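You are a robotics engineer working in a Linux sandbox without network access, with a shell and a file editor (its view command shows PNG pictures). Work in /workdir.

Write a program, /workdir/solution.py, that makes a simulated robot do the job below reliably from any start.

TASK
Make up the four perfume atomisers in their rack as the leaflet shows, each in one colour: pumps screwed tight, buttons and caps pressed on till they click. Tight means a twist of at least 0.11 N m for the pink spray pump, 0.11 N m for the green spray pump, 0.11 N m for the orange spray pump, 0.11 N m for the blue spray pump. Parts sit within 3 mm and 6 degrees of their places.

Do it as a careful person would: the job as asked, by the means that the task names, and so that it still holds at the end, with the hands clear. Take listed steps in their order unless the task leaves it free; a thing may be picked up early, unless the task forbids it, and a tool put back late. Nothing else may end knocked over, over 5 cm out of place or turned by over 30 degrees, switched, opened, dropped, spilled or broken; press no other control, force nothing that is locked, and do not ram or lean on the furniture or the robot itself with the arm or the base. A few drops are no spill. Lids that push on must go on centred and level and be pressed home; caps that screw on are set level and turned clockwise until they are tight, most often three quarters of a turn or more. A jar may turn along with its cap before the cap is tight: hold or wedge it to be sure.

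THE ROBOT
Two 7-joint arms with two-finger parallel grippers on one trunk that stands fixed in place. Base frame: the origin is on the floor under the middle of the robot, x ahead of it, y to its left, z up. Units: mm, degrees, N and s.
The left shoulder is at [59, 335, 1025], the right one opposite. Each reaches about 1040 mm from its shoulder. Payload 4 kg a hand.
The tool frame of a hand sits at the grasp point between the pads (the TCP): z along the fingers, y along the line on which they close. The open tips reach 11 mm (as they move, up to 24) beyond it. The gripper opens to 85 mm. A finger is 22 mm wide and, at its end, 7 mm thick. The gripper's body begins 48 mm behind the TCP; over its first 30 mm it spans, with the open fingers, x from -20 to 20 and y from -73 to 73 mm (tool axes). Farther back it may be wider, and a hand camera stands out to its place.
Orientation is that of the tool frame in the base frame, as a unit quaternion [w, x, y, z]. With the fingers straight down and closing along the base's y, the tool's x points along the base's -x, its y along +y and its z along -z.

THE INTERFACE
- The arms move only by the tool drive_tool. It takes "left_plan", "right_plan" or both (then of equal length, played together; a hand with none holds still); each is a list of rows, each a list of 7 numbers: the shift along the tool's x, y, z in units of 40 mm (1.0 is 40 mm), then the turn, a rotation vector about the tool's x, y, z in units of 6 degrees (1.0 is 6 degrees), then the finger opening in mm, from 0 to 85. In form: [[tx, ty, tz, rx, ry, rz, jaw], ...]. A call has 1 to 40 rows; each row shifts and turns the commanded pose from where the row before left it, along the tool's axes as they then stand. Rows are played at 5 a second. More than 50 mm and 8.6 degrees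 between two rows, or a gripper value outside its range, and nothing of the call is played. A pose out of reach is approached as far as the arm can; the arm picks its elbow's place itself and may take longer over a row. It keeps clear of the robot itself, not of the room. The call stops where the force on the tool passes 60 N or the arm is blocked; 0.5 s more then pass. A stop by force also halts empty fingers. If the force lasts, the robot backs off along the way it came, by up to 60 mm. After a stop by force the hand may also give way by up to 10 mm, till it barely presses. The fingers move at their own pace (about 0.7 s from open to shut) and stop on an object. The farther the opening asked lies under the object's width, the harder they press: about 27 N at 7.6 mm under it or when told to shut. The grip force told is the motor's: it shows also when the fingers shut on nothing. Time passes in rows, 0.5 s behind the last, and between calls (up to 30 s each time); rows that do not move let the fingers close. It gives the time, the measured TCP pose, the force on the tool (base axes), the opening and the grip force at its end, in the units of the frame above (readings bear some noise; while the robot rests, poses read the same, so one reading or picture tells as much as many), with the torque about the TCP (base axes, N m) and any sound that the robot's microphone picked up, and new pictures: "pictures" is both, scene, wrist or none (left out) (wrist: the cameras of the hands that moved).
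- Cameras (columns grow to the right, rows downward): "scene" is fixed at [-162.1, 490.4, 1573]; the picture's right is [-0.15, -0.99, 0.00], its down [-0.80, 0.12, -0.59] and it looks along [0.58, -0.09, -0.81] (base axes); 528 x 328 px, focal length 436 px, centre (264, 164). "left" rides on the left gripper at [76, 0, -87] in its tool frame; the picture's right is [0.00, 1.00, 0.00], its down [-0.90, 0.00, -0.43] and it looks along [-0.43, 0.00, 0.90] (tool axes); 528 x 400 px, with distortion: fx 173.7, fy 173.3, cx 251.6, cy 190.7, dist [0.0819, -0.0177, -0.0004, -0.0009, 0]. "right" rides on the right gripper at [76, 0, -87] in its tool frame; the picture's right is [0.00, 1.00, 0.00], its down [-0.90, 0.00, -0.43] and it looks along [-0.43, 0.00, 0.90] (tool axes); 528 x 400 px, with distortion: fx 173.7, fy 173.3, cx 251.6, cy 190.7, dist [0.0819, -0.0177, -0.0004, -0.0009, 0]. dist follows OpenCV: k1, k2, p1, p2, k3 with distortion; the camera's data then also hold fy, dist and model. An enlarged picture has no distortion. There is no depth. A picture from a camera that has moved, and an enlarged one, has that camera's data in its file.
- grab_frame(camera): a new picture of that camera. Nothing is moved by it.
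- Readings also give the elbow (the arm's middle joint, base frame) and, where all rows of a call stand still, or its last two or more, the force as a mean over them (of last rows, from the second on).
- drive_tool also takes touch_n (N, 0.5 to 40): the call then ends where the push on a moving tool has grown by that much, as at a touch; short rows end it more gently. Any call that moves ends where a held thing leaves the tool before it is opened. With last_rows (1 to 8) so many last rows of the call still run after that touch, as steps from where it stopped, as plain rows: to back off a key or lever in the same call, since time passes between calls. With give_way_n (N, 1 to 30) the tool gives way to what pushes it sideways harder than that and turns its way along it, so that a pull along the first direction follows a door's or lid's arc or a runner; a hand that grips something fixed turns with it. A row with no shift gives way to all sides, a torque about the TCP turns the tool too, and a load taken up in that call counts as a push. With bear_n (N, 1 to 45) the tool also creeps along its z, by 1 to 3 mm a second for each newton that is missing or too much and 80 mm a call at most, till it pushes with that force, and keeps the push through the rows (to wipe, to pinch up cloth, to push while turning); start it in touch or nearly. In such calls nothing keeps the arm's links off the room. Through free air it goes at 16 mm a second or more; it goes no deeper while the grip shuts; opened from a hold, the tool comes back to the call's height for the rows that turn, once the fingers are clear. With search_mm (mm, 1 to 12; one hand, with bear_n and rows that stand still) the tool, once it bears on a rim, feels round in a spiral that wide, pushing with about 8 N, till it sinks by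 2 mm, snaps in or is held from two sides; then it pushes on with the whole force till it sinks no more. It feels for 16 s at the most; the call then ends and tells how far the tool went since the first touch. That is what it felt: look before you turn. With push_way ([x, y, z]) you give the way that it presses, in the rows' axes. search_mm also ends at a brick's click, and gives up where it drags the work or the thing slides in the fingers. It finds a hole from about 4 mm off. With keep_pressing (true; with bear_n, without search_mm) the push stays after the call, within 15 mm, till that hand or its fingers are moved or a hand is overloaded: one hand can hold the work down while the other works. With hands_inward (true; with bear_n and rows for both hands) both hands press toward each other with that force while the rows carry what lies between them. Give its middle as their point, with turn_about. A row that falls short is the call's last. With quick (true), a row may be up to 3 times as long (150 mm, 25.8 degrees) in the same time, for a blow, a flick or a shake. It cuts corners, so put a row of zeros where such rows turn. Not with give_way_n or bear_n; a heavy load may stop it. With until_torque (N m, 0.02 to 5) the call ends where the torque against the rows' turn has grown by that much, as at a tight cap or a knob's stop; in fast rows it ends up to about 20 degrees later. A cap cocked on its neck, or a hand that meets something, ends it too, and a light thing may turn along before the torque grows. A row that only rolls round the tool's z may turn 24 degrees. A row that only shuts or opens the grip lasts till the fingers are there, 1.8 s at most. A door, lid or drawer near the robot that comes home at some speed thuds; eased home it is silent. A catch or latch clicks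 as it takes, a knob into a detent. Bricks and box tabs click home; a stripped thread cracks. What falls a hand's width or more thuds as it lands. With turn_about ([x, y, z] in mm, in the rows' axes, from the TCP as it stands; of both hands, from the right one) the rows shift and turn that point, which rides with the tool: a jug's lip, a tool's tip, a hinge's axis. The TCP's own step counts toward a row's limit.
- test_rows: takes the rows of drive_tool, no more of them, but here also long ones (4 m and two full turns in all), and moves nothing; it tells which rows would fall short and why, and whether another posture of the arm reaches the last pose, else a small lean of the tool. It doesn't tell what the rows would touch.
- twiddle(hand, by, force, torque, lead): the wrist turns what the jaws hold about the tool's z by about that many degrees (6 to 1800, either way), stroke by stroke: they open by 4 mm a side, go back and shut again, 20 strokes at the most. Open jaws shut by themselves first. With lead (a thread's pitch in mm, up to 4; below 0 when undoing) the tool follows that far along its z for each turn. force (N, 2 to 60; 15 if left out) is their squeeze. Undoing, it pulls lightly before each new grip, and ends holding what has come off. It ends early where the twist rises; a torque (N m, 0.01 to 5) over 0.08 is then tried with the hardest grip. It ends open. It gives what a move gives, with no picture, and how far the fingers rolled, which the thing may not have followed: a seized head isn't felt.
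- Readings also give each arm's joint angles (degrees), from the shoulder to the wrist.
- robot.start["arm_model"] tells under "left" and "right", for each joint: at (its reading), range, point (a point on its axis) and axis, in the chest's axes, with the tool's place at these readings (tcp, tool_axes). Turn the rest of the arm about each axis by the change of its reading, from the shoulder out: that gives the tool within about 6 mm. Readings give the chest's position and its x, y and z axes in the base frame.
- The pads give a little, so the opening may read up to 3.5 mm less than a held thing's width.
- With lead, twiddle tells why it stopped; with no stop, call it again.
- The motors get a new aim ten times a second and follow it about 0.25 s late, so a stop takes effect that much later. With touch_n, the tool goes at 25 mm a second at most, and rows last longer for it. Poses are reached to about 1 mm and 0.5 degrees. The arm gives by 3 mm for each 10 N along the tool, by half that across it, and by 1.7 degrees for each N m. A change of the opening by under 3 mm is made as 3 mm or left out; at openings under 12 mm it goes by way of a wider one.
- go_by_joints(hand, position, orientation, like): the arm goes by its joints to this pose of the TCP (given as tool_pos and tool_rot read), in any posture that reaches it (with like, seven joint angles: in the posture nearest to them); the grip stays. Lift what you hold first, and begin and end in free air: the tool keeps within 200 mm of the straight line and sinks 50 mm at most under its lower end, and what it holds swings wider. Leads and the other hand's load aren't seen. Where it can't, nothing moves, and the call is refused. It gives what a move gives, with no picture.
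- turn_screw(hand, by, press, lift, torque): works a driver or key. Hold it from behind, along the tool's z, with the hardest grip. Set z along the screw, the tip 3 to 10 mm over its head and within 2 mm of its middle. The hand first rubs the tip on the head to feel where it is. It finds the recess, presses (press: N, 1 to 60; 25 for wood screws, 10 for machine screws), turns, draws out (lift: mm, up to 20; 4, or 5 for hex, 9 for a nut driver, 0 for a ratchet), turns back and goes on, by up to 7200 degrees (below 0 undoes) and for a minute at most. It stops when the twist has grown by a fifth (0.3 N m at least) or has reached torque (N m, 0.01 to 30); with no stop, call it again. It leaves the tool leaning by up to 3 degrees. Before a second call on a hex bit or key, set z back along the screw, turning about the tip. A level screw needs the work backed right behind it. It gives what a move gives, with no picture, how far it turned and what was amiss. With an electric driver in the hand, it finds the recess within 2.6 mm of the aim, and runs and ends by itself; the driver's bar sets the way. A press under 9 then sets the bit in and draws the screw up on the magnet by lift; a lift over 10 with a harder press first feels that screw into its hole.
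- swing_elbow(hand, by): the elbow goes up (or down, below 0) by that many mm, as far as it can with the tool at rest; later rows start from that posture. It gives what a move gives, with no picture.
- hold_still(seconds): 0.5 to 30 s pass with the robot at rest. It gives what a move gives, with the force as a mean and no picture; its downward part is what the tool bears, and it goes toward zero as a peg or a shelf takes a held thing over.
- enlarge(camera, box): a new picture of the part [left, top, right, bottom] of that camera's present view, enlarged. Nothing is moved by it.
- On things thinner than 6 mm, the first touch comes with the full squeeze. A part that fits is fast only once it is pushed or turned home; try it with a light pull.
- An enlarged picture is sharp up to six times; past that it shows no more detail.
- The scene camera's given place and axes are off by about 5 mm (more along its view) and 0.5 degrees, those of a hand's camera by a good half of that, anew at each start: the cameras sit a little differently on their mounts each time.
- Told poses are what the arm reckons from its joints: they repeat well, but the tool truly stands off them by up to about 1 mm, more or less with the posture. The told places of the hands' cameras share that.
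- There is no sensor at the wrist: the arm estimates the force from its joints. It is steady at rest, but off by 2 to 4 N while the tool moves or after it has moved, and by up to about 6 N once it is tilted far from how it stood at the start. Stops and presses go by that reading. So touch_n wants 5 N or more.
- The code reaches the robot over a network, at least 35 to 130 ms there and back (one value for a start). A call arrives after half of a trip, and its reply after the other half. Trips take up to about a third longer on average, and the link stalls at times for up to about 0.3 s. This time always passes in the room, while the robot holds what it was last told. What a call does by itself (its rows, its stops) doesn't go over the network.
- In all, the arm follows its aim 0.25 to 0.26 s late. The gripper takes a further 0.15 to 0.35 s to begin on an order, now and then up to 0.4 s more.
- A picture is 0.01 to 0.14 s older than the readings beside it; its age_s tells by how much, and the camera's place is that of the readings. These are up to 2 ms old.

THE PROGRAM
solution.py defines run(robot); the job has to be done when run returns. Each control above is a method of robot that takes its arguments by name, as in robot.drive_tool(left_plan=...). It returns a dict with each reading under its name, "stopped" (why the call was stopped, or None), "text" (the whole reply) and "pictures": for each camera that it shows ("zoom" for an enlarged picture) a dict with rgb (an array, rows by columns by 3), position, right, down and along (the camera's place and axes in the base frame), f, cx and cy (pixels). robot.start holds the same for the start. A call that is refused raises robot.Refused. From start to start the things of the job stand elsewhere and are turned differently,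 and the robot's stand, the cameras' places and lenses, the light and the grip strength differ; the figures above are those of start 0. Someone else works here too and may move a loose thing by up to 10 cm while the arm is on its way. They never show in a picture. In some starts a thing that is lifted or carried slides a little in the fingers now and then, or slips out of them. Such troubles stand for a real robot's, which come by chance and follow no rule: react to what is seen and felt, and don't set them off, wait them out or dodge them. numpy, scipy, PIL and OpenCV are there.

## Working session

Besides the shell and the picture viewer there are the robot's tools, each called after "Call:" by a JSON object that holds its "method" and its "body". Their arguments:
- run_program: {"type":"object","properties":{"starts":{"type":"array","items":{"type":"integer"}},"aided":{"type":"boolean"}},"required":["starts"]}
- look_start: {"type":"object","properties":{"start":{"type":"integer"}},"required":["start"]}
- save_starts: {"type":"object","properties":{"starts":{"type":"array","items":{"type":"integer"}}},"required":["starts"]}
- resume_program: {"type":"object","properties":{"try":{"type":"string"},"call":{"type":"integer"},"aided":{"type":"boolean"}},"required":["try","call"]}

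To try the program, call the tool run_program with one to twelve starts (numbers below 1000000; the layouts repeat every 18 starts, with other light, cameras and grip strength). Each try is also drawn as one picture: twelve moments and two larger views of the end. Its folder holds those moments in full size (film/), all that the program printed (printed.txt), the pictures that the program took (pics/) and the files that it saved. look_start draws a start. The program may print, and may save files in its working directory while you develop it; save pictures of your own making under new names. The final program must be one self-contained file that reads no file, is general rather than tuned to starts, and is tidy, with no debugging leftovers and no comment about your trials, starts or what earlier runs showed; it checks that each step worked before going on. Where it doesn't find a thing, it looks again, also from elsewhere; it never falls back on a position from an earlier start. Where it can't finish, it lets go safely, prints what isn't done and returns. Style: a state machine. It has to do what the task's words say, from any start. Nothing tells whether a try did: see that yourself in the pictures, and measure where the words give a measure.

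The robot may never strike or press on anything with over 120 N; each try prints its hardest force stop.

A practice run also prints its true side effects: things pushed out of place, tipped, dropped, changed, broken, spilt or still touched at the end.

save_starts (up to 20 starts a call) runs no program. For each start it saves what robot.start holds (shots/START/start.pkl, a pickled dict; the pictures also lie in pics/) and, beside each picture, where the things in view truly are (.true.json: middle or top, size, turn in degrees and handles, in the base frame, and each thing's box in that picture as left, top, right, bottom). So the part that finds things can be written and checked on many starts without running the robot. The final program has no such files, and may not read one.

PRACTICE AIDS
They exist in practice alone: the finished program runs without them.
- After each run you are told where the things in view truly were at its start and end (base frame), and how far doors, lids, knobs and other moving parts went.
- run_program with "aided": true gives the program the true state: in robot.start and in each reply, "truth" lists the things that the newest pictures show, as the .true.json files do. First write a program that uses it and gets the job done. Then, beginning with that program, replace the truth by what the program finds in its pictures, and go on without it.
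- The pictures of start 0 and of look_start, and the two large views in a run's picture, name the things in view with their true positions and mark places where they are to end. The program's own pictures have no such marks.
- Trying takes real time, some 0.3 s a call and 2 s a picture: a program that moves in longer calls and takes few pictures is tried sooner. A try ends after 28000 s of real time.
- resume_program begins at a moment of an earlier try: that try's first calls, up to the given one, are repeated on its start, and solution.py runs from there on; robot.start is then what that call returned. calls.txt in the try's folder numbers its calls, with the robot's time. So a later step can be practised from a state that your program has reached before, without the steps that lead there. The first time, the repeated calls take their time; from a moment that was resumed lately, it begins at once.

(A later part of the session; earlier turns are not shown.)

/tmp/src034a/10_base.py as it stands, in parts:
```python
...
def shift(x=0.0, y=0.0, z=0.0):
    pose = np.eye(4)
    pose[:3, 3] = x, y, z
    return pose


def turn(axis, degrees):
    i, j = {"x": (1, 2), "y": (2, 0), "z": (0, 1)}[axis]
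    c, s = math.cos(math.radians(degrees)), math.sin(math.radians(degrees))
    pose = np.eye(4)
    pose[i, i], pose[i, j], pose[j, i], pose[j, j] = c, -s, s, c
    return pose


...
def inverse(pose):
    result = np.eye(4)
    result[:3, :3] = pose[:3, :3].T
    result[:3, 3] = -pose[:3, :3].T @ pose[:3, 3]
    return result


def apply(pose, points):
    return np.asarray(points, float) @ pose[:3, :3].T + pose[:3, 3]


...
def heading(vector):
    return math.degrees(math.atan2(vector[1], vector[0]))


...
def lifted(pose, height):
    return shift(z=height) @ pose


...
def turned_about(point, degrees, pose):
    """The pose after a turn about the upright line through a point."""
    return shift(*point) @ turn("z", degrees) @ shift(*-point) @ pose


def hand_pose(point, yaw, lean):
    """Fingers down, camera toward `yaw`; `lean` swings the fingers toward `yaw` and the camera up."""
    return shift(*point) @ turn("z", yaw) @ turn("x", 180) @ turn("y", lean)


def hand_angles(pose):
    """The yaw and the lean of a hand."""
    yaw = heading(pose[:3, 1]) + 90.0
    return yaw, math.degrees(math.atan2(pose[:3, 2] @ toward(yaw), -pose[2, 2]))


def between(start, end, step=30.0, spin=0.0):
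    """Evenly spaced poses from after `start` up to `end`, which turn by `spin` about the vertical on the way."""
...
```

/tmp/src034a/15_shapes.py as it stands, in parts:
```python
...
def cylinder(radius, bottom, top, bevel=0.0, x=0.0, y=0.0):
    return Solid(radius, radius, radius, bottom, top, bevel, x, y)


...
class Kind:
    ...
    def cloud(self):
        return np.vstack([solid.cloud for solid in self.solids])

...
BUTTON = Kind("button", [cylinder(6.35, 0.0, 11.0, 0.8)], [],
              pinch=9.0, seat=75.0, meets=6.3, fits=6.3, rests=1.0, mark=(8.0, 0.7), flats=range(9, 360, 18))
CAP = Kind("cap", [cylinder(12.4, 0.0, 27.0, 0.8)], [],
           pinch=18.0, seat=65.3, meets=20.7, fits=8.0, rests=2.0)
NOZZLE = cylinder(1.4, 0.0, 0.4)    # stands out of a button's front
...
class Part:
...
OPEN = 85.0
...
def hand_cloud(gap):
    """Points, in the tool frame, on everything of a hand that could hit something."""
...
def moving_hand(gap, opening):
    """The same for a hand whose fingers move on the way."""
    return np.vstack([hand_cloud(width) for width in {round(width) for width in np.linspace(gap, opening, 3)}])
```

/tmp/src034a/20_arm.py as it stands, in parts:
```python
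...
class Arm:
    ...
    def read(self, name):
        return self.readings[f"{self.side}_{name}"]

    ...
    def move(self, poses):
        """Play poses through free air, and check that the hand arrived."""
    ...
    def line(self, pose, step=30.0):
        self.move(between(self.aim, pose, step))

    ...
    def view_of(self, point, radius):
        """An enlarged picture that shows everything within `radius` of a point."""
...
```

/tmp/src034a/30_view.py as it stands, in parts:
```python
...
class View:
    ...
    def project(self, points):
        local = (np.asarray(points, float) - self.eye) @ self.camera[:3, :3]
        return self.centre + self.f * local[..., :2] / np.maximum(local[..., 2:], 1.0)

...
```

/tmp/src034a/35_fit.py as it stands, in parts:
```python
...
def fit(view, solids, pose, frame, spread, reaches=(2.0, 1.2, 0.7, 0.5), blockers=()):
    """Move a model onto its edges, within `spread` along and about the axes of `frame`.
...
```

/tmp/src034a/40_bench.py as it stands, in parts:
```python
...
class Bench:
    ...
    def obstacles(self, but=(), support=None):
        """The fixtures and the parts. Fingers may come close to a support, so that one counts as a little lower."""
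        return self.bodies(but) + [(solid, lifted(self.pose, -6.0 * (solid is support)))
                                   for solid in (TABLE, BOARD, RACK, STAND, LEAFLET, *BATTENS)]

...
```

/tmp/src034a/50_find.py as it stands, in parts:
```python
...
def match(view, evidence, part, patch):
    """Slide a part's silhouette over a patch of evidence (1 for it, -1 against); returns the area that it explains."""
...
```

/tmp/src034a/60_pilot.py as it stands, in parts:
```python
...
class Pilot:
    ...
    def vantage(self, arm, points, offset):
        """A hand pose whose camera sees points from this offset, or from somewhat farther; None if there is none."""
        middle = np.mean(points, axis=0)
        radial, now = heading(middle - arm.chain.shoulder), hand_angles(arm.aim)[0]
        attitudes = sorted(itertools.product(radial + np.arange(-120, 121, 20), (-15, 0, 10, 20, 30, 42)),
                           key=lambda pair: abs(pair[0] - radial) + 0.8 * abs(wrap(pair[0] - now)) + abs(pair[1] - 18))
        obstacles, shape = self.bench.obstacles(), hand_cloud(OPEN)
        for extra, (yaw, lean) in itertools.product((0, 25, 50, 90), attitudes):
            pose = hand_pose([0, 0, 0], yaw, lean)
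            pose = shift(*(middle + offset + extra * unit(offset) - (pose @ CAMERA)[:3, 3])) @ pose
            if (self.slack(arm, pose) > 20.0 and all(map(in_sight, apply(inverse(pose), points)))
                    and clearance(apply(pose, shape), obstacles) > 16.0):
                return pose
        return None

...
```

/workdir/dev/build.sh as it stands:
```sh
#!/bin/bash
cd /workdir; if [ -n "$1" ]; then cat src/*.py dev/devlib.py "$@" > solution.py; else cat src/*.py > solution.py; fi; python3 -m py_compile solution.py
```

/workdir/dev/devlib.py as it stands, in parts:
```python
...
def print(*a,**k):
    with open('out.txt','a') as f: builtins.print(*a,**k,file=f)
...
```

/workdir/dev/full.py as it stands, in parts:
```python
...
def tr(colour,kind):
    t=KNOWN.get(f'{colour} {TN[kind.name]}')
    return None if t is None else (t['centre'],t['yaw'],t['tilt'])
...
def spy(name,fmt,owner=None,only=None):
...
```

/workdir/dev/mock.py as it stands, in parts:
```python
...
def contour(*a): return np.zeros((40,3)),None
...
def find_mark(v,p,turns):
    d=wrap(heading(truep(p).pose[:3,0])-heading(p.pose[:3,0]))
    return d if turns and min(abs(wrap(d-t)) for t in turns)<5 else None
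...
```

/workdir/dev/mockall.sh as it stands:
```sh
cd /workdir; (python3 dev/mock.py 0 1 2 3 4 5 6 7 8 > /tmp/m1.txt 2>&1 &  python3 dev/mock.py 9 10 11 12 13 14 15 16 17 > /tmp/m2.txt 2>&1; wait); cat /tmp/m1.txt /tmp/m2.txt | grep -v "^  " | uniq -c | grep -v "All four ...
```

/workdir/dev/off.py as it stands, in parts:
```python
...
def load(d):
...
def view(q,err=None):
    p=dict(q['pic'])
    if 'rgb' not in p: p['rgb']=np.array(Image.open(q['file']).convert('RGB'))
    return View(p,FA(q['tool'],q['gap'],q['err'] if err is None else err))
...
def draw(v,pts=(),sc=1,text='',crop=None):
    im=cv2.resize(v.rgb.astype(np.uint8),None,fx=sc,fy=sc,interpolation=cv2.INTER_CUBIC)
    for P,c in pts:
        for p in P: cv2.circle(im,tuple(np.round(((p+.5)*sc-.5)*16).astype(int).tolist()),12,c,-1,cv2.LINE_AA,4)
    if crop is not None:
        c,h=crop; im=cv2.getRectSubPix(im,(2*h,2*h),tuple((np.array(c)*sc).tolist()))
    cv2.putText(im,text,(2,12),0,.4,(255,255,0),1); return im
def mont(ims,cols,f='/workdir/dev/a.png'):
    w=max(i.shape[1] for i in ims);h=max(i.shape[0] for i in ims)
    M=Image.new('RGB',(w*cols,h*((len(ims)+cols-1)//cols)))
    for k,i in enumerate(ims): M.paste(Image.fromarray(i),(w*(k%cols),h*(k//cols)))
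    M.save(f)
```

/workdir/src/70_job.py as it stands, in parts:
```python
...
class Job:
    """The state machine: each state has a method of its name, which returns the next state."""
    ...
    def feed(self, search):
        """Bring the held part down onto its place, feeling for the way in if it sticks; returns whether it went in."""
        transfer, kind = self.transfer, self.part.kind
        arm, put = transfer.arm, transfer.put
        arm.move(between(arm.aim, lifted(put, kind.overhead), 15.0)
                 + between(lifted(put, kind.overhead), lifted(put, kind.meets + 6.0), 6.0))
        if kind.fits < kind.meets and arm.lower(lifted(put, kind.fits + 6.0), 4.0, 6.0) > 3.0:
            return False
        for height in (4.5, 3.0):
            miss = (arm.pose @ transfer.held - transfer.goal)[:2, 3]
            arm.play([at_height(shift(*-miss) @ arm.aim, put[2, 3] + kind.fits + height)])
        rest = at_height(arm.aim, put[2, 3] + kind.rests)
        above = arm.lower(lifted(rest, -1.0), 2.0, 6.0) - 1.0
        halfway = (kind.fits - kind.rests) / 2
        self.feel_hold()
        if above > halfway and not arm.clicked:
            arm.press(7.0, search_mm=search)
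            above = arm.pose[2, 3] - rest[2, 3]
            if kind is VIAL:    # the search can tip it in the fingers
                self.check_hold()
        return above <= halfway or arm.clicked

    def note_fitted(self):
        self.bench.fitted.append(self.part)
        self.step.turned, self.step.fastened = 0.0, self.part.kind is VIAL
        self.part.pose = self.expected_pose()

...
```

```bash
cd /workdir; python3 - <<'E'
s=open('src/60_pilot.py').read()
s=s.replace("obstacles, shape = self.bench.obstacles(), hand_cloud(OPEN)","obstacles, shape = self.bench.obstacles(), moving_hand(OPEN, 20.0)")
open('src/60_pilot.py','w').write(s)
s=open('src/70_job.py').read()
s=s.replace('''        arm, put = transfer.arm, transfer.put
        arm.move(between(arm.aim, lifted(put, kind.overhead), 15.0)
                 + between(lifted(put, kind.overhead), lifted(put, kind.meets + 6.0), 6.0))
''','''        arm, put = transfer.arm, transfer.put
        arm.move(between(arm.aim, lifted(put, kind.overhead), 15.0)
                 + between(lifted(put, kind.overhead), lifted(put, kind.meets + 6.0), 6.0))
        if kind is BUTTON and transfer.shows_front:
            self.aim_nozzle()
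''')
s=s.replace('''    def note_fitted(self):''','''    def aim_nozzle(self):
        """Turn the hand by as much as the nozzle is seen to be off, for a button can turn between the pads."""
        transfer, arm = self.transfer, self.transfer.arm
        button = replace(self.part, pose=arm.pose @ transfer.held)
        angle = find_mark(arm.view_of(button.middle, 14.0), button, range(-20, 21, 4))
        if angle is not None:
            transfer.held = transfer.held @ turn("z", angle)
            arm.line(turned_about(button.middle, -angle, arm.aim))

    def note_fitted(self):''')
open('src/70_job.py','w').write(s)
E
sed -i 's/grep -v "^  "/grep -v -E "^  |^BT"/' dev/mockall.sh; time C=1 bash dev/mockall.sh | cut -c1-220; cat dev/devlib.py | head -80
```

```text
      1 0 t 1219 cpu 28 margin 9.6 ('face orange button', 'left', ) clear 2.7 ('screw blue pump', 'left') {'pic': 138, 'survey': 1, 'swing': 5, 'set_down': 2}
      1 1 t 1229 cpu 21 margin 15.5 ('face blue button', 'right', ) clear 2.2 ('screw pink pump', 'right') {'pic': 137, 'swing': 2, 'survey': 1, 'set_down': 1, 'swingH': 1}
      1 2 t 1214 cpu 17 margin 10.3 ('insert green button', 'left', ) clear 2.7 ('insert orange vial', 'left') {'pic': 135, 'swing': 2, 'survey': 1, 'set_down': 1, 'swingH': 1}
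      1 3 t 1235 cpu 27 margin 9.5 ('face pink button', 'left', ) clear 2.7 ('screw green pump', 'left') {'pic': 143, 'survey': 1, 'set_down': 4, 'swing': 3}
      1 4 t 1271 cpu 24 margin 15.8 ('face orange button', 'left', ) clear 2.3 ('screw orange pump', 'right') {'pic': 139, 'survey': 1, 'set_down': 2, 'swing': 2, 'swingH': 2}
      1 5 t 1255 cpu 24 margin 11.6 ('insert orange vial', 'left', ) clear 2.2 ('screw green pump', 'right') {'pic': 148, 'survey': 1, 'swingH': 1, 'set_down': 3}
      1 6 t 1109 cpu 25 margin 10.1 ('seek pink vial', 'right', ) clear 2.7 ('screw blue pump', 'right') {'pic': 127, 'survey': 1, 'swing': 1}
      1 7 t 1223 cpu 24 margin 10.2 ('insert orange button', 'left', ) clear 2.3 ('screw blue pump', 'right') {'pic': 140, 'survey': 1, 'swing': 1, 'swingH': 1, 'set_down': 1}
      1 8 t 1360 cpu 27 margin 9.1 ('set_down green cap', 'right', ) clear 2.0 ('insert blue vial', 'left') {'pic': 154, 'survey': 1, 'set_down': 5, 'swing': 3, 'swingH': 1}
      1 9 t 1186 cpu 22 margin 10.3 ('face green button', 'left', ) clear 2.7 ('screw pink pump', 'left') {'pic': 137, 'survey': 1, 'swing': 2, 'set_down': 2}
      1 10 t 1136 cpu 32 margin 11.8 ('seek pink vial', 'right', ) clear 2.7 ('screw green pump', 'right') {'pic': 129, 'survey': 1, 'swing': 2}
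      1 11 t 1295 cpu 25 margin 11.5 ('insert orange button', 'left', ) clear 2.7 ('screw pink pump', 'left') {'pic': 144, 'survey': 1, 'set_down': 3, 'swing': 3, 'swingH': 1}
      1 12 t 1190 cpu 21 margin 19.2 ('face pink vial', 'right', ) clear 2.2 ('screw pink pump', 'right') {'pic': 139, 'survey': 1, 'set_down': 2}
      1 13 t 1281 cpu 28 margin 9.4 ('insert blue button', 'left', ) clear 2.3 ('screw blue pump', 'right') {'pic': 145, 'survey': 1, 'set_down': 2, 'swing': 1, 'swingH': 1}
      1 14 t 1279 cpu 24 margin 8.8 ('face blue button', 'right', ) clear 2.2 ('screw pink pump', 'right') {'pic': 153, 'survey': 1, 'set_down': 3, 'swing': 1, 'swingH': 1}
      1 15 t 1238 cpu 19 margin 14.0 ('insert green button', 'left', ) clear 2.2 ('screw green pump', 'right') {'pic': 145, 'survey': 1, 'set_down': 3, 'swing': 1}
      1 16 t 1212 cpu 24 margin 16.5 ('face blue button', 'left', ) clear 2.2 ('screw pink pump', 'right') {'pic': 139, 'survey': 1, 'set_down': 2, 'swingH': 1}
      1 17 t 1182 cpu 25 margin 9.0 ('set_down blue vial', 'right', ) clear 2.7 ('screw pink pump', 'right') {'pic': 136, 'survey': 1, 'set_down': 2, 'swing': 1, 'swingH': 1}

# ======== dev only
import builtins, pickle, time, traceback
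np.set_printoptions(precision=2, suppress=True, linewidth=200)
LOG=[]; DEV={'tag':'','truth':None,'n':0}
def print(*a,**k):
    with open('out.txt','a') as f: builtins.print(*a,**k,file=f)
def tag(t): DEV['tag']=t
_call=Arm.call
def _devcall(self,control,**a):
    t0=time.time()
    r=_call(self,control,**a); DEV['n']+=1
    if r.get('truth'): DEV['truth']=r['truth']
    if control=='enlarge':
        p=dict(r['pictures']['zoom']); p.pop('rgb')
        LOG.append(dict(pic=p,n=DEV['n'],tag=DEV['tag'],side=self.side,tool=self.pose,gap=self.gap,err=self.camera_error.copy(),truth=r.get('truth'),joints=self.joints))
        print(f"  #{DEV['n']} pic{len(LOG)} {DEV['tag']}")
    else:
        e=inverse(self.aim)@self.pose
        opt={k:v for k,v in a.items() if not k.endswith('_plan') and k not in('position','orientation','like','hand')}
        n=len(a.get(self.side+'_plan',[]))
        lines=[l for l in r['text'].splitlines() if not l.startswith(('left_','right_','chest','t:','left joints','right joints'))]
        print(f"  #{DEV['n']} {control[:5]} {self.side[0]} n{n} t={r.get('t')} p",self.pose[:3,3],'e',self.pose[:3,3]-self.aim[:3,3],'F',np.array(self.read('ft_force')),'T',np.array(self.read('ft_torque')),'g',self.gap,self.read('grasp_force'),'q',self.joints.round().astype(int),opt or '',lines or '')
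    return r
Arm.call=_devcall
def dump(): pickle.dump(LOG,open('log.pkl','wb'))
def truth_of(robot):
    return {t['name']:t for t in robot.start.get('truth',[])}
def true_board(T):
    po=np.array(T['orange spray pump']['centre']); a=T['orange spray pump']['yaw']
    c=apply(shift(*po)@turn('z',a),[-178,-20,0]); l=turn('z',-a)[:3,:3]@c
    l[0]=round(l[0]/50)*50; l[1]=686+round((l[1]-686)/50)*50; l[2]=758
    return turn('z',a)@shift(*l)
real	3m38.904s
user	7m10.654s
sys	0m0.737s
```

```bash
cd /workdir; for f in dev/turnbtn.py dev/btn2.py dev/seg.sh dev/alignlog.py; do echo "--- $f"; head -40 $f; done; ls runs/031_start112; head -5 runs/031_start112/calls.txt; wc -l runs/031_start112/calls.txt; tail -30 runs/031_start112/solution.py
```

```text
--- dev/turnbtn.py
def run(robot):
    r=robot.start
    def pose(r):
        w,x,y,z=r['right_tool_rot']; p=shift(*r['right_tool_pos']); p[:3,:3]=Rotation.from_quat([x,y,z,w]).as_matrix(); return p
    def show(tagg,r):
        t=robot.grab_frame(camera='right')
        T={x['name']:x for x in t.get('truth',[])}
        builtins.print(tagg,'hand yaw %.1f'%hand_angles(pose(r))[0],'T',r['right_ft_torque'],'F',r['right_ft_force'],r.get('stopped'),[l for l in r['text'].splitlines() if l.startswith('heard')],[(k.split()[-1],v['yaw'],v['centre'][2]) for k,v in T.items() if k.startswith('orange')])
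    show('start',r)
    aim=pose(r)
    axis=apply(aim,[-4.04,0,27.11])
    def go(p,jaw=0.0,**o):
        nonlocal aim
        rows=[]
        for q in p:
            s=inverse(aim)@q; m=np.r_[s[:3,3],rotation_vector(s)]
            rows.append([*(m/ROW_UNITS).tolist(),jaw]); aim=q
        r=robot.drive_tool(right_plan=rows,**o)
        if r['stopped']: aim=pose(r)
        return r
    show('up',go([lifted(aim,2.0)]))
    for a in (-3,-3,-6,6,6,6,6,-18):
        base=aim
        show('turn %d'%a,go([turned_about(axis,b,base) for b in np.linspace(0,a,abs(a)+1)[1:]],until_torque=0.2))
    show('open',go([aim],29.0))
    show('lift',go(between(aim,lifted(aim,30),10),29.0))
--- dev/btn2.py
import re,sys,glob
w=lambda a:(a+180)%360-180
rows=[]
for d in sorted(glob.glob('runs/018_*')+glob.glob('runs/02[01]_*')):
    L=open(d+'/out.txt').read().splitlines()
    st=None; r={}
    for l in L:
        m=re.match(r'   board .*\] (\S+) ',l)
        if m: board=float(m[1])
        m=re.match(r'== (\w+) (\w+) (\w+) t=',l)
        if m: st=m.groups()
        if not st or st[2]!='button': continue
        if l.startswith('   ->') and st[0]=='face':
            m=re.search(r'st(\S+) yaw(\S+) .*faced=(\w+) TRUE \(.*\], (\S+), (\S+)\)',l)
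            r={'est':float(m[2]),'true':float(m[4])} if m and m[1]=='0' else {}
        if '[plan<' in l and r:
            m=re.search(r'pick\[\s*(\S+)\s+(\S+?)\s*\] put\[\s*(\S+)\s+(\S+?)\s*\]',l); r['pick']=[float(x) for x in m.groups()]
        if '[check_hold' in l and 'pick' in r:
            r['held']=float(re.search(r'TRUE \(.*\], (\S+), (\S+)\)',l)[1])
        if 'search_mm' in l: r['search']=1
        if l.startswith('   ->') and st[0]=='check' and 'held' in r:
            end=float(re.search(r'TRUE \(.*\], (\S+), (\S+)\)',l)[1]); b=round(board/45)*45
            rows.append((w(end-b),w(r['true']-r['est']),w(r['held']-b),r['pick'],r.get('search',0),d[5:],st[1])); r={}
import numpy as np
A=np.array([r[:3] for r in rows]); print(len(rows),A.std(0),np.corrcoef(A.T)[0])
from collections import Counter
print(sorted(Counter(A[:,0].round()).items()))
for r in sorted(rows,key=lambda r:-abs(r[0]))[:14]: print(r)
--- dev/seg.sh
#!/bin/bash
# seg.sh run pattern nth before after [width]
n=$(grep -n "$2" runs/$1/out.txt | sed -n "${3}p" | cut -d: -f1)
sed -n "$((n-$4)),$((n+$5))p" runs/$1/out.txt | grep -v -e colour_share -e slide_onto -e 'take_in' | sed -E "s/ T \[[^]]*\]//; s/ q \[[^]]*\]//; s/, 'push_way': \[[^]]*\]//; s/stopped in row ([0-9]+) \([a-z ]*\): the force on the tool changed[^']*/TOUCH \1/; s/ +/ /g; s/the (left|right) tool //; s/ wall=.*//" | cut -c1-${6:-200}
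--- dev/alignlog.py
import re,glob,sys
for d in sorted(glob.glob(f'runs/{sys.argv[1]}_*')):
    st=None; row=[]
    for l in open(d+'/out.txt'):
        m=re.match(r'== (\w+) (\w+) (\w+) t=',l)
        if m: st=m.groups()
        if not st or st[2]!='button': continue
        if '[skew]' in l: row=[d[9:],st[1],'skew',l.split()[-1]]
        if not row: continue
        if 'search_mm' in l: row.append('SEARCH')
        if 'snap' in l: row.append('snap:'+st[0])
        if '[feed<' in l: row.append('fed '+re.findall(r'\], (\S+), \S+\)',l)[-1])
        if '[turn_from_front' in l: row.append(f"{st[0]} seen {l.split()[1][:4]} true {re.search(r'TRUE .*\], (\S+), ',l)[1]}")
        if st[0]=='check' and l.startswith('   ->'): print(*row); row=[]
calls.txt
film
film.png
log.pkl
out.txt
pics
printed.txt
solution.py
1 0.1 s enlarge
2 0.1 s enlarge
3 6.8 s drive_tool
4 12.6 s drive_tool
5 12.7 s enlarge
661 runs/031_start112/calls.txt
spy('seen_in_hand',lambda r,v,k,h:f"change {(r[0]-h)[:3,3]} rot{rotation_vector(r[0]@inverse(h))} mid{apply(v.tool@r[0],[0,0,k.height/2])} slid={r[1]}")
spy('plan',lambda t,*a:f"{t.arm.side} pick{np.round(hand_angles(t.pick))} put{np.round(hand_angles(t.put))} final={t.final} open{t.opening} cost{t.cost:.0f} goal{t.goal[:3,3]} held{t.held[:3,3]}",Planner)
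spy('wrench',lambda t,*a:f"{t[0].side} {np.round(hand_angles(t[1]))} stroke {t[2]}",Planner)
spy('sight_pocket',lambda r,j,*a:f"d{r[:3,3]}",Job)
spy('see_hold',lambda r,j:f"held{j.transfer.held[:3,3]} TRUE {tr(j.step.colour,j.step.kind)}",Job)
def run(robot):
    for t in robot.start.get('truth') or []: KNOWN[t['name']]=t
    try: Job(robot).run()
    except KeyboardInterrupt: pass
    except Exception: print(traceback.format_exc()); builtins.print(traceback.format_exc())
    dump()
    builtins.print(''.join(l for l in open('out.txt') if re.match(r'[a-zA-Z]',l)))
import re
_rec=Job.recover
def _guard(self):
    DEV['rec']=DEV.get('rec',0)+1
    if DEV['rec']>12 or self.arms[0].readings.get('t',0)>2300: raise KeyboardInterrupt
    return _rec(self)
Job.recover=_guard

_ins=Job.insert
_rng=np.random.default_rng(5)
def _skew(self):
    if self.part.kind is BUTTON:
        e=float(_rng.choice([-8,-5,0,4,7])); print('    [skew]',e)
        self.transfer.goal=self.transfer.goal@turn('z',e)
    return _ins(self)
Job.insert=_skew
spy('turn_from_front',lambda r,v,p:f"{r} TRUE {tr(p.colour,p.kind)}")
DEV['until']=lambda j: j.step.kind is CAP
```

```bash
cd /workdir; cat > dev/skew2.py <<'E'

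_ins=Job.insert
_rng=np.random.default_rng(int(time.time()))
def _skew(self):
    if self.part.kind is BUTTON:
        e=float(_rng.choice([-8,-5,0,4,7])); print('    [skew]',e, 'off',round(heading(-self.transfer.held[:3,1])),'lean',round(hand_angles(self.transfer.put)[1]))
        self.transfer.held=self.transfer.held@turn('z',e)
    return _ins(self)
Job.insert=_skew
spy('aim_nozzle',lambda r,j:f"TRUE {tr(j.step.colour,j.step.kind)}",Job)
DEV['until']=lambda j: all(s.kind is CAP for s in j.steps)
E
bash dev/build.sh dev/full.py dev/skew2.py
```

```text
(no output)
```

Call:
{"method": "run_program", "body": {"starts": [143,145,139,141], "aided": true}}

```text
start 143: the program ran to its end; ended at 1127 s after 624 calls; force stops 0; side effects: none; picture: runs/035_start143/film.png
truly, at the start (base frame, mm): pink perfume vial middle [565.0, -292.0, 788.0], turned -62.0 degrees; green perfume vial middle [750.0, -285.0, 788.0], turned 15.0 degrees; orange perfume vial middle [485.0, -297.0, 788.0], turned -177.0 degrees; blue perfume vial middle [775.0, -35.0, 754.0], turned -41.0 degrees; pink spray pump middle [405.0, -593.0, 798.0], turned -135.0 degrees; pink spray button middle [719.0, -217.0, 763.0], turned 26.0 degrees; pink atomiser cap middle [383.0, -517.0, 771.0], turned -158.0 degrees; green spray pump middle [328.0, -671.0, 798.0], turned -135.0 degrees; green spray button middle [627.0, -507.0, 763.0], turned -7.0 degrees; green atomiser cap middle [527.0, -347.0, 771.0], turned 20.0 degrees; orange spray pump middle [444.0, -554.0, 798.0], turned -135.0 degrees; orange atomiser cap middle [243.0, -577.0, 771.0], turned -160.0 degrees; blue spray pump middle [367.0, -632.0, 798.0], turned -135.0 degrees; blue spray button middle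 [662.0, -191.0, 763.0], turned 168.0 degrees; blue atomiser cap middle [388.0, -675.0, 771.0], turned -65.0 degrees; atomiser rack middle [577.0, -435.0, 772.0], turned -135.0 degrees
truly, at the end (base frame, mm): pink perfume vial middle [651.0, -374.0, 798.0], turned -136.0 degrees; green perfume vial middle [606.0, -419.0, 798.0], turned -137.0 degrees; orange perfume vial middle [559.0, -464.0, 798.0], turned -137.0 degrees; blue perfume vial middle [514.0, -509.0, 798.0], turned -137.0 degrees; pink spray pump middle [651.0, -374.0, 814.0], turned -110.0 degrees; pink spray button middle [651.0, -374.0, 849.0], turned -135.0 degrees; pink atomiser cap middle [383.0, -517.0, 771.0], turned -158.0 degrees; green spray pump middle [606.0, -419.0, 814.0], turned -101.0 degrees; green spray button middle [606.0, -419.0, 849.0], turned -136.0 degrees; green atomiser cap middle [527.0, -347.0, 771.0], turned 20.0 degrees; orange spray pump middle [559.0, -464.0, 814.0], turned -123.0 degrees; orange spray button middle [559.0, -464.0, 849.0], turned -137.0 degrees; orange atomiser cap middle [243.0, -577.0, 771.0], turned -160.0 degrees; blue spray pump middle [514.0, -509.0, 814.0], turned -113.0 degrees; blue spray button middle [514.0, -509.0, 849.0], turned -136.0 degrees; blue atomiser cap middle [388.0, -675.0, 771.0], turned -65.0 degrees

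start 145: the program ran to its end; ended at 1289 s after 673 calls; force stops 0; side effects: none; picture: runs/035_start145/film.png
truly, at the start (base frame, mm): pink perfume vial middle [565.0, 176.0, 788.0], turned 121.0 degrees; green perfume vial middle [636.0, 12.0, 788.0], turned 62.0 degrees; orange perfume vial middle [551.0, -60.0, 788.0], turned 47.0 degrees; blue perfume vial middle [670.0, 191.0, 788.0], turned 89.0 degrees; pink spray pump middle [706.0, -333.0, 798.0], turned -90.0 degrees; pink spray button middle [774.0, -7.0, 763.0], turned 156.0 degrees; pink atomiser cap middle [560.0, -214.0, 771.0], turned -130.0 degrees; green spray pump middle [706.0, -443.0, 798.0], turned -90.0 degrees; green spray button middle [623.0, 236.0, 763.0], turned 175.0 degrees; green atomiser cap middle [755.0, -305.0, 771.0], turned 46.0 degrees; orange spray pump middle [706.0, -278.0, 798.0], turned -90.0 degrees; orange spray button middle [558.0, 240.0, 763.0], turned 33.0 degrees; orange atomiser cap middle [658.0, -414.0, 771.0], turned -179.0 degrees; blue spray pump middle [706.0, -388.0, 798.0], turned -90.0 degrees; blue spray button middle [551.0, -111.0, 763.0], turned -72.0 degrees; blue atomiser cap middle [606.0, -348.0, 771.0], turned 21.0 degrees
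truly, at the end (base frame, mm): pink perfume vial middle [724.0, -4.0, 798.0], turned -90.0 degrees; green perfume vial middle [724.0, -68.0, 798.0], turned -91.0 degrees; orange perfume vial middle [724.0, -133.0, 798.0], turned -90.0 degrees; blue perfume vial middle [724.0, -196.0, 798.0], turned -90.0 degrees; pink spray pump middle [724.0, -4.0, 814.0], turned -64.0 degrees; pink spray button middle [724.0, -4.0, 849.0], turned -89.0 degrees; pink atomiser cap middle [560.0, -214.0, 771.0], turned -130.0 degrees; green spray pump middle [724.0, -68.0, 814.0], turned -83.0 degrees; green spray button middle [724.0, -68.0, 849.0], turned -93.0 degrees; green atomiser cap middle [755.0, -305.0, 771.0], turned 46.0 degrees; orange spray pump middle [724.0, -133.0, 814.0], turned -74.0 degrees; orange spray button middle [724.0, -133.0, 849.0], turned -88.0 degrees; orange atomiser cap middle [658.0, -414.0, 771.0], turned -179.0 degrees; blue spray pump middle [724.0, -196.0, 814.0], turned -79.0 degrees; blue spray button middle [724.0, -196.0, 849.0], turned -94.0 degrees; blue atomiser cap middle [606.0, -348.0, 771.0], turned 21.0 degrees
blue button, INSERT: the right arm was stopped: stopped in row 7 (right hand): the held thing left the tool; the commanded pose is now the measured one
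blue button, PICK: it is no longer where it was

start 139: the program ran to its end; ended at 1229 s after 642 calls; force stops 0; side effects: none; picture: runs/035_start139/film.png
truly, at the start (base frame, mm): pink perfume vial middle [660.0, 345.0, 788.0], turned 86.0 degrees; green perfume vial middle [591.0, 395.0, 788.0], turned 130.0 degrees; orange perfume vial middle [645.0, 95.0, 788.0], turned 140.0 degrees; blue perfume vial middle [581.0, 141.0, 788.0], turned 98.0 degrees; pink spray pump middle [706.0, -133.0, 798.0], turned -90.0 degrees; pink spray button middle [654.0, -12.0, 763.0], turned 55.0 degrees; pink atomiser cap middle [754.0, -279.0, 753.0], turned 142.0 degrees; green spray pump middle [706.0, -243.0, 798.0], turned -90.0 degrees; green spray button middle [791.0, 346.0, 763.0], turned 10.0 degrees; green atomiser cap middle [588.0, 203.0, 771.0], turned -153.0 degrees; orange spray pump middle [706.0, -78.0, 798.0], turned -90.0 degrees; orange spray button middle [756.0, 378.0, 763.0], turned 13.0 degrees; orange atomiser cap middle [568.0, 2.0, 771.0], turned -133.0 degrees; blue spray pump middle [706.0, -188.0, 798.0], turned -90.0 degrees; blue spray button middle [631.0, 477.0, 745.0], turned 16.0 degrees; blue atomiser cap middle [570.0, -234.0, 771.0], turned 135.0 degrees
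truly, at the end (base frame, mm): pink perfume vial middle [725.0, 195.0, 798.0], turned -92.0 degrees; green perfume vial middle [724.0, 131.0, 798.0], turned -91.0 degrees; orange perfume vial middle [724.0, 67.0, 798.0], turned -91.0 degrees; blue perfume vial middle [723.0, 3.0, 798.0], turned -92.0 degrees; pink spray pump middle [725.0, 195.0, 814.0], turned -69.0 degrees; pink spray button middle [725.0, 195.0, 849.0], turned -92.0 degrees; pink atomiser cap middle [754.0, -279.0, 753.0], turned 142.0 degrees; green spray pump middle [724.0, 131.0, 814.0], turned -71.0 degrees; green spray button middle [724.0, 131.0, 849.0], turned -89.0 degrees; green atomiser cap middle [588.0, 203.0, 771.0], turned -154.0 degrees; orange spray pump middle [724.0, 67.0, 814.0], turned -75.0 degrees; orange spray button middle [724.0, 67.0, 849.0], turned -95.0 degrees; orange atomiser cap middle [568.0, 2.0, 771.0], turned -133.0 degrees; blue spray pump middle [723.0, 3.0, 814.0], turned -79.0 degrees; blue spray button middle [723.0, 3.0, 849.0], turned -92.0 degrees; blue atomiser cap middle [570.0, -234.0, 771.0], turned 135.0 degrees

start 141: the program ran to its end; ended at 1154 s after 615 calls; force stops 0; side effects: none; picture: runs/035_start141/film.png
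truly, at the start (base frame, mm): pink perfume vial middle [614.0, -1.0, 788.0], turned -109.0 degrees; green perfume vial middle [588.0, 291.0, 788.0], turned -139.0 degrees; orange perfume vial middle [643.0, -84.0, 788.0], turned -97.0 degrees; blue perfume vial middle [755.0, 245.0, 788.0], turned 121.0 degrees; pink spray pump middle [706.0, -233.0, 798.0], turned -90.0 degrees; pink spray button middle [668.0, 240.0, 763.0], turned -90.0 degrees; pink atomiser cap middle [784.0, -328.0, 771.0], turned 112.0 degrees; green spray pump middle [706.0, -343.0, 798.0], turned -90.0 degrees; green spray button middle [569.0, 223.0, 763.0], turned 80.0 degrees; green atomiser cap middle [569.0, -80.0, 771.0], turned 160.0 degrees; orange spray pump middle [706.0, -178.0, 798.0], turned -90.0 degrees; orange spray button middle [606.0, 353.0, 763.0], turned -24.0 degrees; orange atomiser cap middle [610.0, -413.0, 753.0], turned 139.0 degrees; blue spray pump middle [706.0, -288.0, 798.0], turned -90.0 degrees; blue spray button middle [607.0, 227.0, 763.0], turned 17.0 degrees; blue atomiser cap middle [630.0, -245.0, 771.0], turned 122.0 degrees
truly, at the end (base frame, mm): pink perfume vial middle [725.0, 95.0, 798.0], turned -91.0 degrees; green perfume vial middle [725.0, 31.0, 798.0], turned -91.0 degrees; orange perfume vial middle [724.0, -33.0, 798.0], turned -90.0 degrees; blue perfume vial middle [723.0, -97.0, 798.0], turned -91.0 degrees; pink spray pump middle [725.0, 95.0, 814.0], turned -58.0 degrees; pink spray button middle [725.0, 95.0, 849.0], turned -85.0 degrees; pink atomiser cap middle [784.0, -328.0, 771.0], turned 112.0 degrees; green spray pump middle [725.0, 31.0, 814.0], turned -62.0 degrees; green spray button middle [725.0, 31.0, 849.0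], turned -88.0 degrees; green atomiser cap middle [569.0, -80.0, 771.0], turned 160.0 degrees; orange spray pump middle [724.0, -33.0, 814.0], turned -81.0 degrees; orange spray button middle [724.0, -33.0, 849.0], turned -89.0 degrees; orange atomiser cap middle [610.0, -413.0, 753.0], turned 139.0 degrees; blue spray pump middle [723.0, -97.0, 814.0], turned -71.0 degrees; blue spray button middle [723.0, -97.0, 849.0], turned -87.0 degrees; blue atomiser cap middle [630.0, -245.0, 771.0], turned 122.0 degrees
```

```bash
cd /workdir; bash dev/build.sh; cat > dev/aimlog.py <<'E'
import re,glob,sys
for d in sorted(glob.glob(f'runs/{sys.argv[1]}_*')):
    st=None; row=[]
    for l in open(d+'/out.txt'):
        m=re.match(r'== (\w+) (\w+) (\w+) t=',l)
        if m: st=m.groups()
        if not st or st[2]!='button': continue
        if '[skew]' in l: row=[d[9:],st[1],l.split('] ')[1].strip()]
        if not row: continue
        tr=re.findall(r'\], (\S+), \S+\)',l)
        m=re.match(r'  #(\d+) pic(\d+)',l)
        if m: pic=m[2]
        if '[see_hold' in l: row.append('| hold true '+tr[-1])
        if '[fit_nozzle' in l and st[0]=='insert': row.append('pic'+pic+' fit '+l.split('] ')[1].strip()[:14])
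        if '[find_mark' in l and st[0]=='insert': row.append('str '+l.split('str ')[1].strip()[:4])
        if '[aim_nozzle' in l: row.append('true '+tr[-1])
        if 'search_mm' in l: row.append('SEARCH')
        if '[find_mark' in l and st[0]=='check': row.append('| check '+l.split()[1][:4])
        if st[0]=='check' and l.startswith('   ->'): print(*row,'end',tr[-1]); row=[]
E
python3 dev/aimlog.py 035
```

```text
start139 pink 4.0 off 27 lean -10 | hold true -93.0 pic86 fit -0.7 -> -1.055 str 0.92 true -92.0 | check -3.1 end -92.0
start139 green -5.0 off -28 lean -20 | hold true -85.0 pic96 fit 2.9 -> 3.52397 str 1.0 true -89.0 | check 0.93 end -89.0
start139 orange 0.0 off -49 lean -30 | hold true -90.0 pic104 fit 6.6 -> 5.42460 str 0.83 true -95.0 | check None | check None end -95.0
start139 blue -8.0 off -47 lean -20 | hold true -82.0 pic122 fit 11.3 -> 11.308 str 1.0 true -93.0 | check -2.8 end -92.0
start141 pink 4.0 off 28 lean -20 | hold true -94.0 pic83 fit -6.0 -> -7.676 str 0.87 true -86.0 SEARCH | check 4.82 end -85.0
start141 green -5.0 off 10 lean -20 | hold true -85.0 pic91 fit 3.2 -> 2.70053 str 1.0 true -88.0 | check 2.68 end -88.0
start141 orange 0.0 off 10 lean -30 | hold true -90.0 pic99 fit -0.9 -> -1.103 str 0.96 true -89.0 | check 0.57 end -89.0
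start141 blue -8.0 off -10 lean -30 | hold true -83.0 pic107 fit 5.3 -> 5.72910 str 1.0 true -89.0 SEARCH | check 2.91 end -87.0
start143 pink 4.0 off -9 lean 10 | hold true -139.0 pic83 fit -3.5 -> -2.943 str 0.88 true -135.0 SEARCH | check -0.8 end -135.0
start143 green -5.0 off -45 lean 10 | hold true -129.0 pic92 fit 8.7 -> 6.82167 str 0.76 true -136.0 | check -0.7 end -136.0
start143 orange 0.0 off -9 lean 10 | hold true -134.0 pic107 fit 2.7 -> 2.84389 str 0.94 true -137.0 | check -2.7 end -137.0
start143 blue -8.0 off -45 lean 10 | hold true -127.0 pic116 fit 11.6 -> 8.9383 str 0.92 true -136.0 | check -0.8 end -136.0
start145 pink -8.0 off 47 lean -20 | hold true -82.0 pic88 fit 3.4 -> 6.17492 str 0.86 true -88.0 | check -0.6 end -89.0
start145 green -8.0 off -49 lean -30 | hold true -82.0 pic99 fit 10.7 -> 11.295 str 0.91 true -94.0 | check -3.4 end -93.0
start145 orange -8.0 off -10 lean -30 | hold true -81.0 pic109 fit 5.9 -> 6.27768 str 0.95 true -87.0 | check 2.23 end -88.0
start145 blue 4.0 off -171 lean 10 | hold true -94.0 | check -3.8 end -94.0
```

```bash
cd /workdir; cat > dev/aimds.py <<'E'
exec(open('/workdir/dev/off.py').read())
def dataset(*batches):
    D=[]
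    for d in sorted(x for b in batches for x in glob.glob(f'/workdir/runs/{b}_*')):
        L=load(os.path.basename(d)); st=None; r=None
        for l in open(d+'/out.txt'):
            m=re.match(r'== (\w+) (\w+) (\w+) t=',l)
            if m: st=m.groups()
            if not st or st[2]!='button': continue
            m=re.match(r'  #(\d+) pic(\d+)',l)
            if m: pic=int(m[2])
            if '[see_hold' in l and st[0]=='insert':
                r=dict(run=d[-12:],colour=st[1],held=np.array(re.search(r'held\[(.*?)\]',l)[1].split(),float),hold=L[pic-1])
            if '[fit_nozzle' in l and st[0]=='insert':
                q=L[pic-1]; t=[t for t in q['truth'] if t['name']==f'{st[1]} spray button']
                if t: r.update(q=q,yaw=t[0]['yaw']); D.append(r)
    return D
def pose_of(r,q=None,err=0.0):
    q=q or r['q']; return shift(*apply(q['tool'],r['held']))@turn('z',r['yaw']+err)
E
cat > dev/t21.py <<'E'
exec(open('/workdir/dev/aimds.py').read())
D=dataset('035'); ims=[]
for r in D:
    v=view(r['q']); P=pose_of(r); noz=P@shift(0,-BUTTON.radius,BUTTON.mark[0])@turn('x',90)
    pts=[(v.project(apply(P,BUTTON.cloud[::2])),(255,255,0)),(v.project(apply(noz,NOZZLE.cloud[-36::3])),(255,0,0))]
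    ims.append(draw(v,pts,sc=2,crop=(v.project(apply(P,[0,0,5.5])),160),text=f"{r['run'][-3:]} off{heading(-(inverse(v.tool)@P)[:3,1]):.0f} lean{hand_angles(v.tool)[1]:.0f}"))
mont(ims[:12],4)
E
python3 dev/t21.py
```

```text
(no output)
```

View /workdir/dev/a.png

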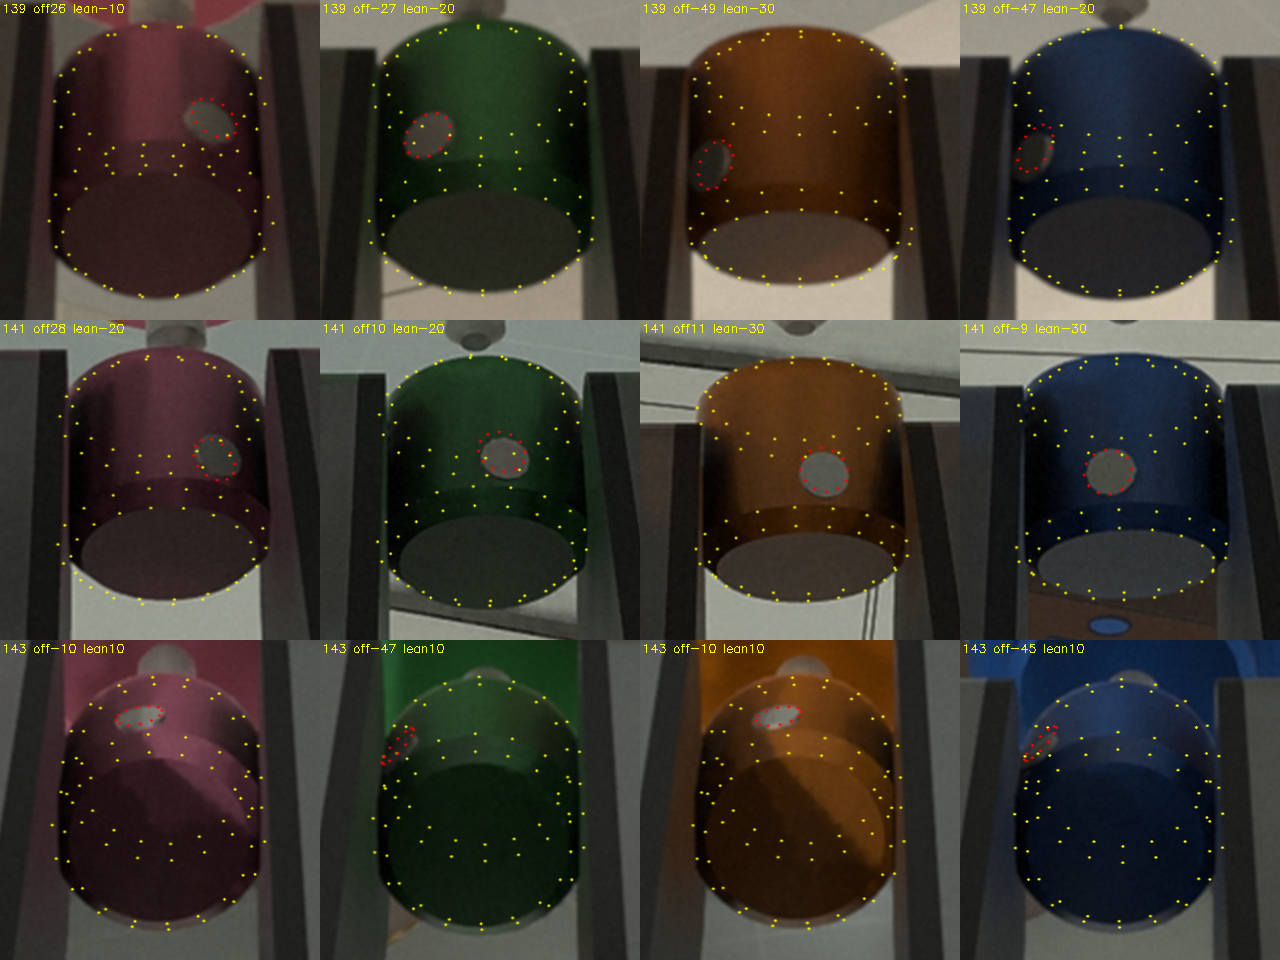

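```bash
cd /workdir; cat > dev/t22.py <<'E'
exec(open('/workdir/dev/aimds.py').read())
D=dataset('035'); V=[view(r['q']) for r in D]
rng=np.random.default_rng(0)
def trial(solids,spread,reaches,show=False):
    E=[];S=[];ims=[];M=[]
    for r,v in zip(D,V):
        e=rng.choice([-5,0,5]); P=pose_of(r,err=e)
        frame=hand_pose(apply(P,[0,0,8]),hand_angles(v.tool)[0],0)
        Q,s=fit(v,solids,P,frame,spread,reaches) if solids else (P,0)
        M.append((inverse(frame)@Q)[:3,3]-(inverse(frame)@P)[:3,3])
        a=find_mark(v,Part(r['colour'],BUTTON,Q),range(-20,21,4))
        E.append(np.nan if a is None else a+e); S.append(s)
        if show:
            noz=Q@turn('z',a or 0)@shift(0,-BUTTON.radius,BUTTON.mark[0])@turn('x',90)
            pts=[(v.project(contour(v,solids,Q)[0]),(255,255,0)),(v.project(apply(noz,NOZZLE.cloud[-36::3])),(255,0,0))]
            ims.append(draw(v,pts,sc=2,crop=(v.project(apply(P,[0,0,5.5])),160),text=f"{E[-1]:.1f}"))
    if show: mont(ims[:12],4); print(np.array(M).T)
    E=np.array(E); return 'rms %.2f max %.1f sup %.2f'%(np.sqrt(np.nanmean(E**2)),np.nanmax(abs(E)),np.mean(S)),E.round(1)
if __name__=='__main__':
  print(np.array([heading(-(inverse(v.tool)@pose_of(r))[:3,1]) for r,v in zip(D,V)]).round())
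  print('none',*trial(None,0,0))
  print('body',*trial(BUTTON.coloured,[1,.5,0,0,0,0],(.7,.5,.4)))
  print('body z',*trial(BUTTON.coloured,[1,.5,1,0,0,0],(.7,.5,.4)))
  for rad in (5.5,5.7,5.9):
    T=cylinder(rad,11,11)
    print('top',rad,*trial([T],[1,.5,0,0,0,0],(.7,.5,.4)))
    print('both',rad,*trial([T]+BUTTON.coloured,[1,.5,0,0,0,0],(.7,.5,.4)))
    print('both z',rad,*trial([T]+BUTTON.coloured,[1,.5,1,0,0,0],(.7,.5,.4)))
  trial([cylinder(5.7,11,11)]+BUTTON.coloured,[1,.5,1,0,0,0],(.7,.5,.4),True)
E
python3 dev/t22.py
```

```text
[ 26. -27. -49. -47.  28.  10.  11.  -9. -10. -47. -10. -45.  47. -49. -11.]
none rms 2.36 max 5.1 sup 0.00 [ 1.9  0.3  5.1  3.1 -3.9 -2.2 -0.3 -1.3 -0.   1.   1.5  1.2 -1.3  3.4 -2. ]
body rms 1.40 max 2.8 sup 0.85 [ 0.   1.4  2.4  0.5 -1.  -0.9 -0.3 -0.4  0.5  nan -0.2  2.8  1.1  2.7 -1. ]
body z rms 1.40 max 2.8 sup 0.84 [ 0.1  1.2  2.5  0.3 -1.  -0.7 -0.3 -0.3  0.5  nan -0.8  2.8  1.1  2.7 -1. ]
top 5.5 rms 0.99 max 2.1 sup 0.80 [ 0.3  0.9  1.4  1.3 -0.9 -1.5 -0.3  0.7  0.5  0.2  0.9  0.6  2.1  1.1 -0.1]
both 5.5 rms 1.12 max 2.2 sup 0.76 [ 0.3  1.7  2.2  1.3 -1.1 -0.9  0.3 -0.1  0.4 -0.6  0.  -0.1  1.8  1.5 -1. ]
both z 5.5 rms 1.22 max 2.0 sup 0.77 [ 0.2  2.   2.   1.6 -1.  -1.   0.2  0.   0.2 -1.4  0.  -0.6  1.8  1.8 -0.9]
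top 5.7 rms 2.60 max 4.0 sup 0.67 [ 2.2  0.6  3.7  3.6 -3.3 -1.4 -2.4 -1.5  0.9 -4.   1.4  3.2  1.9  2.7 -2.9]
both 5.7 rms 1.32 max 2.6 sup 0.68 [ 0.9  1.5  2.6  1.2 -0.9 -0.8 -0.5 -0.4 -0.   0.9 -0.1  1.6  1.5  2.6 -0.9]
both z 5.7 rms 1.32 max 2.4 sup 0.69 [-0.3  2.3  2.4  0.5 -1.  -0.9  0.2 -0.4  0.2  nan -0.1  1.4  1.6  2.4 -0.9]
top 5.9 rms 2.59 max 4.8 sup 0.57 [ 0.3  1.2  4.8  1.4 -4.1 -0.7 -2.7 -3.1  1.1  nan  1.7  nan  0.4  3.  -3.7]
both 5.9 rms 1.50 max 3.0 sup 0.67 [ 0.3  1.8  2.5  0.5 -0.7 -0.6  0.1 -0.5  nan  nan  0.1  3.   0.9  2.7 -1. ]
both z 5.9 rms 1.36 max 2.8 sup 0.67 [-0.3  1.2  2.4  0.3 -1.  -0.7 -0.4 -0.4  0.8  nan  0.2  2.8  0.8  2.6 -0.8]
[[-0.1   0.22  0.09 -0.25  0.4  -0.09 -0.28  0.11  0.17  0.07  0.16  0.15 -0.19 -0.03  0.07]
 [-0.1   0.11 -0.23 -0.22  0.25  0.15 -0.    0.1   0.02 -0.18 -0.18 -0.02  0.26 -0.1   0.13]
 [ 0.15  0.18  0.16 -0.02  0.21 -0.09  0.11  0.06  0.28 -0.19 -0.02 -0.29  0.    0.13  0.09]]
```

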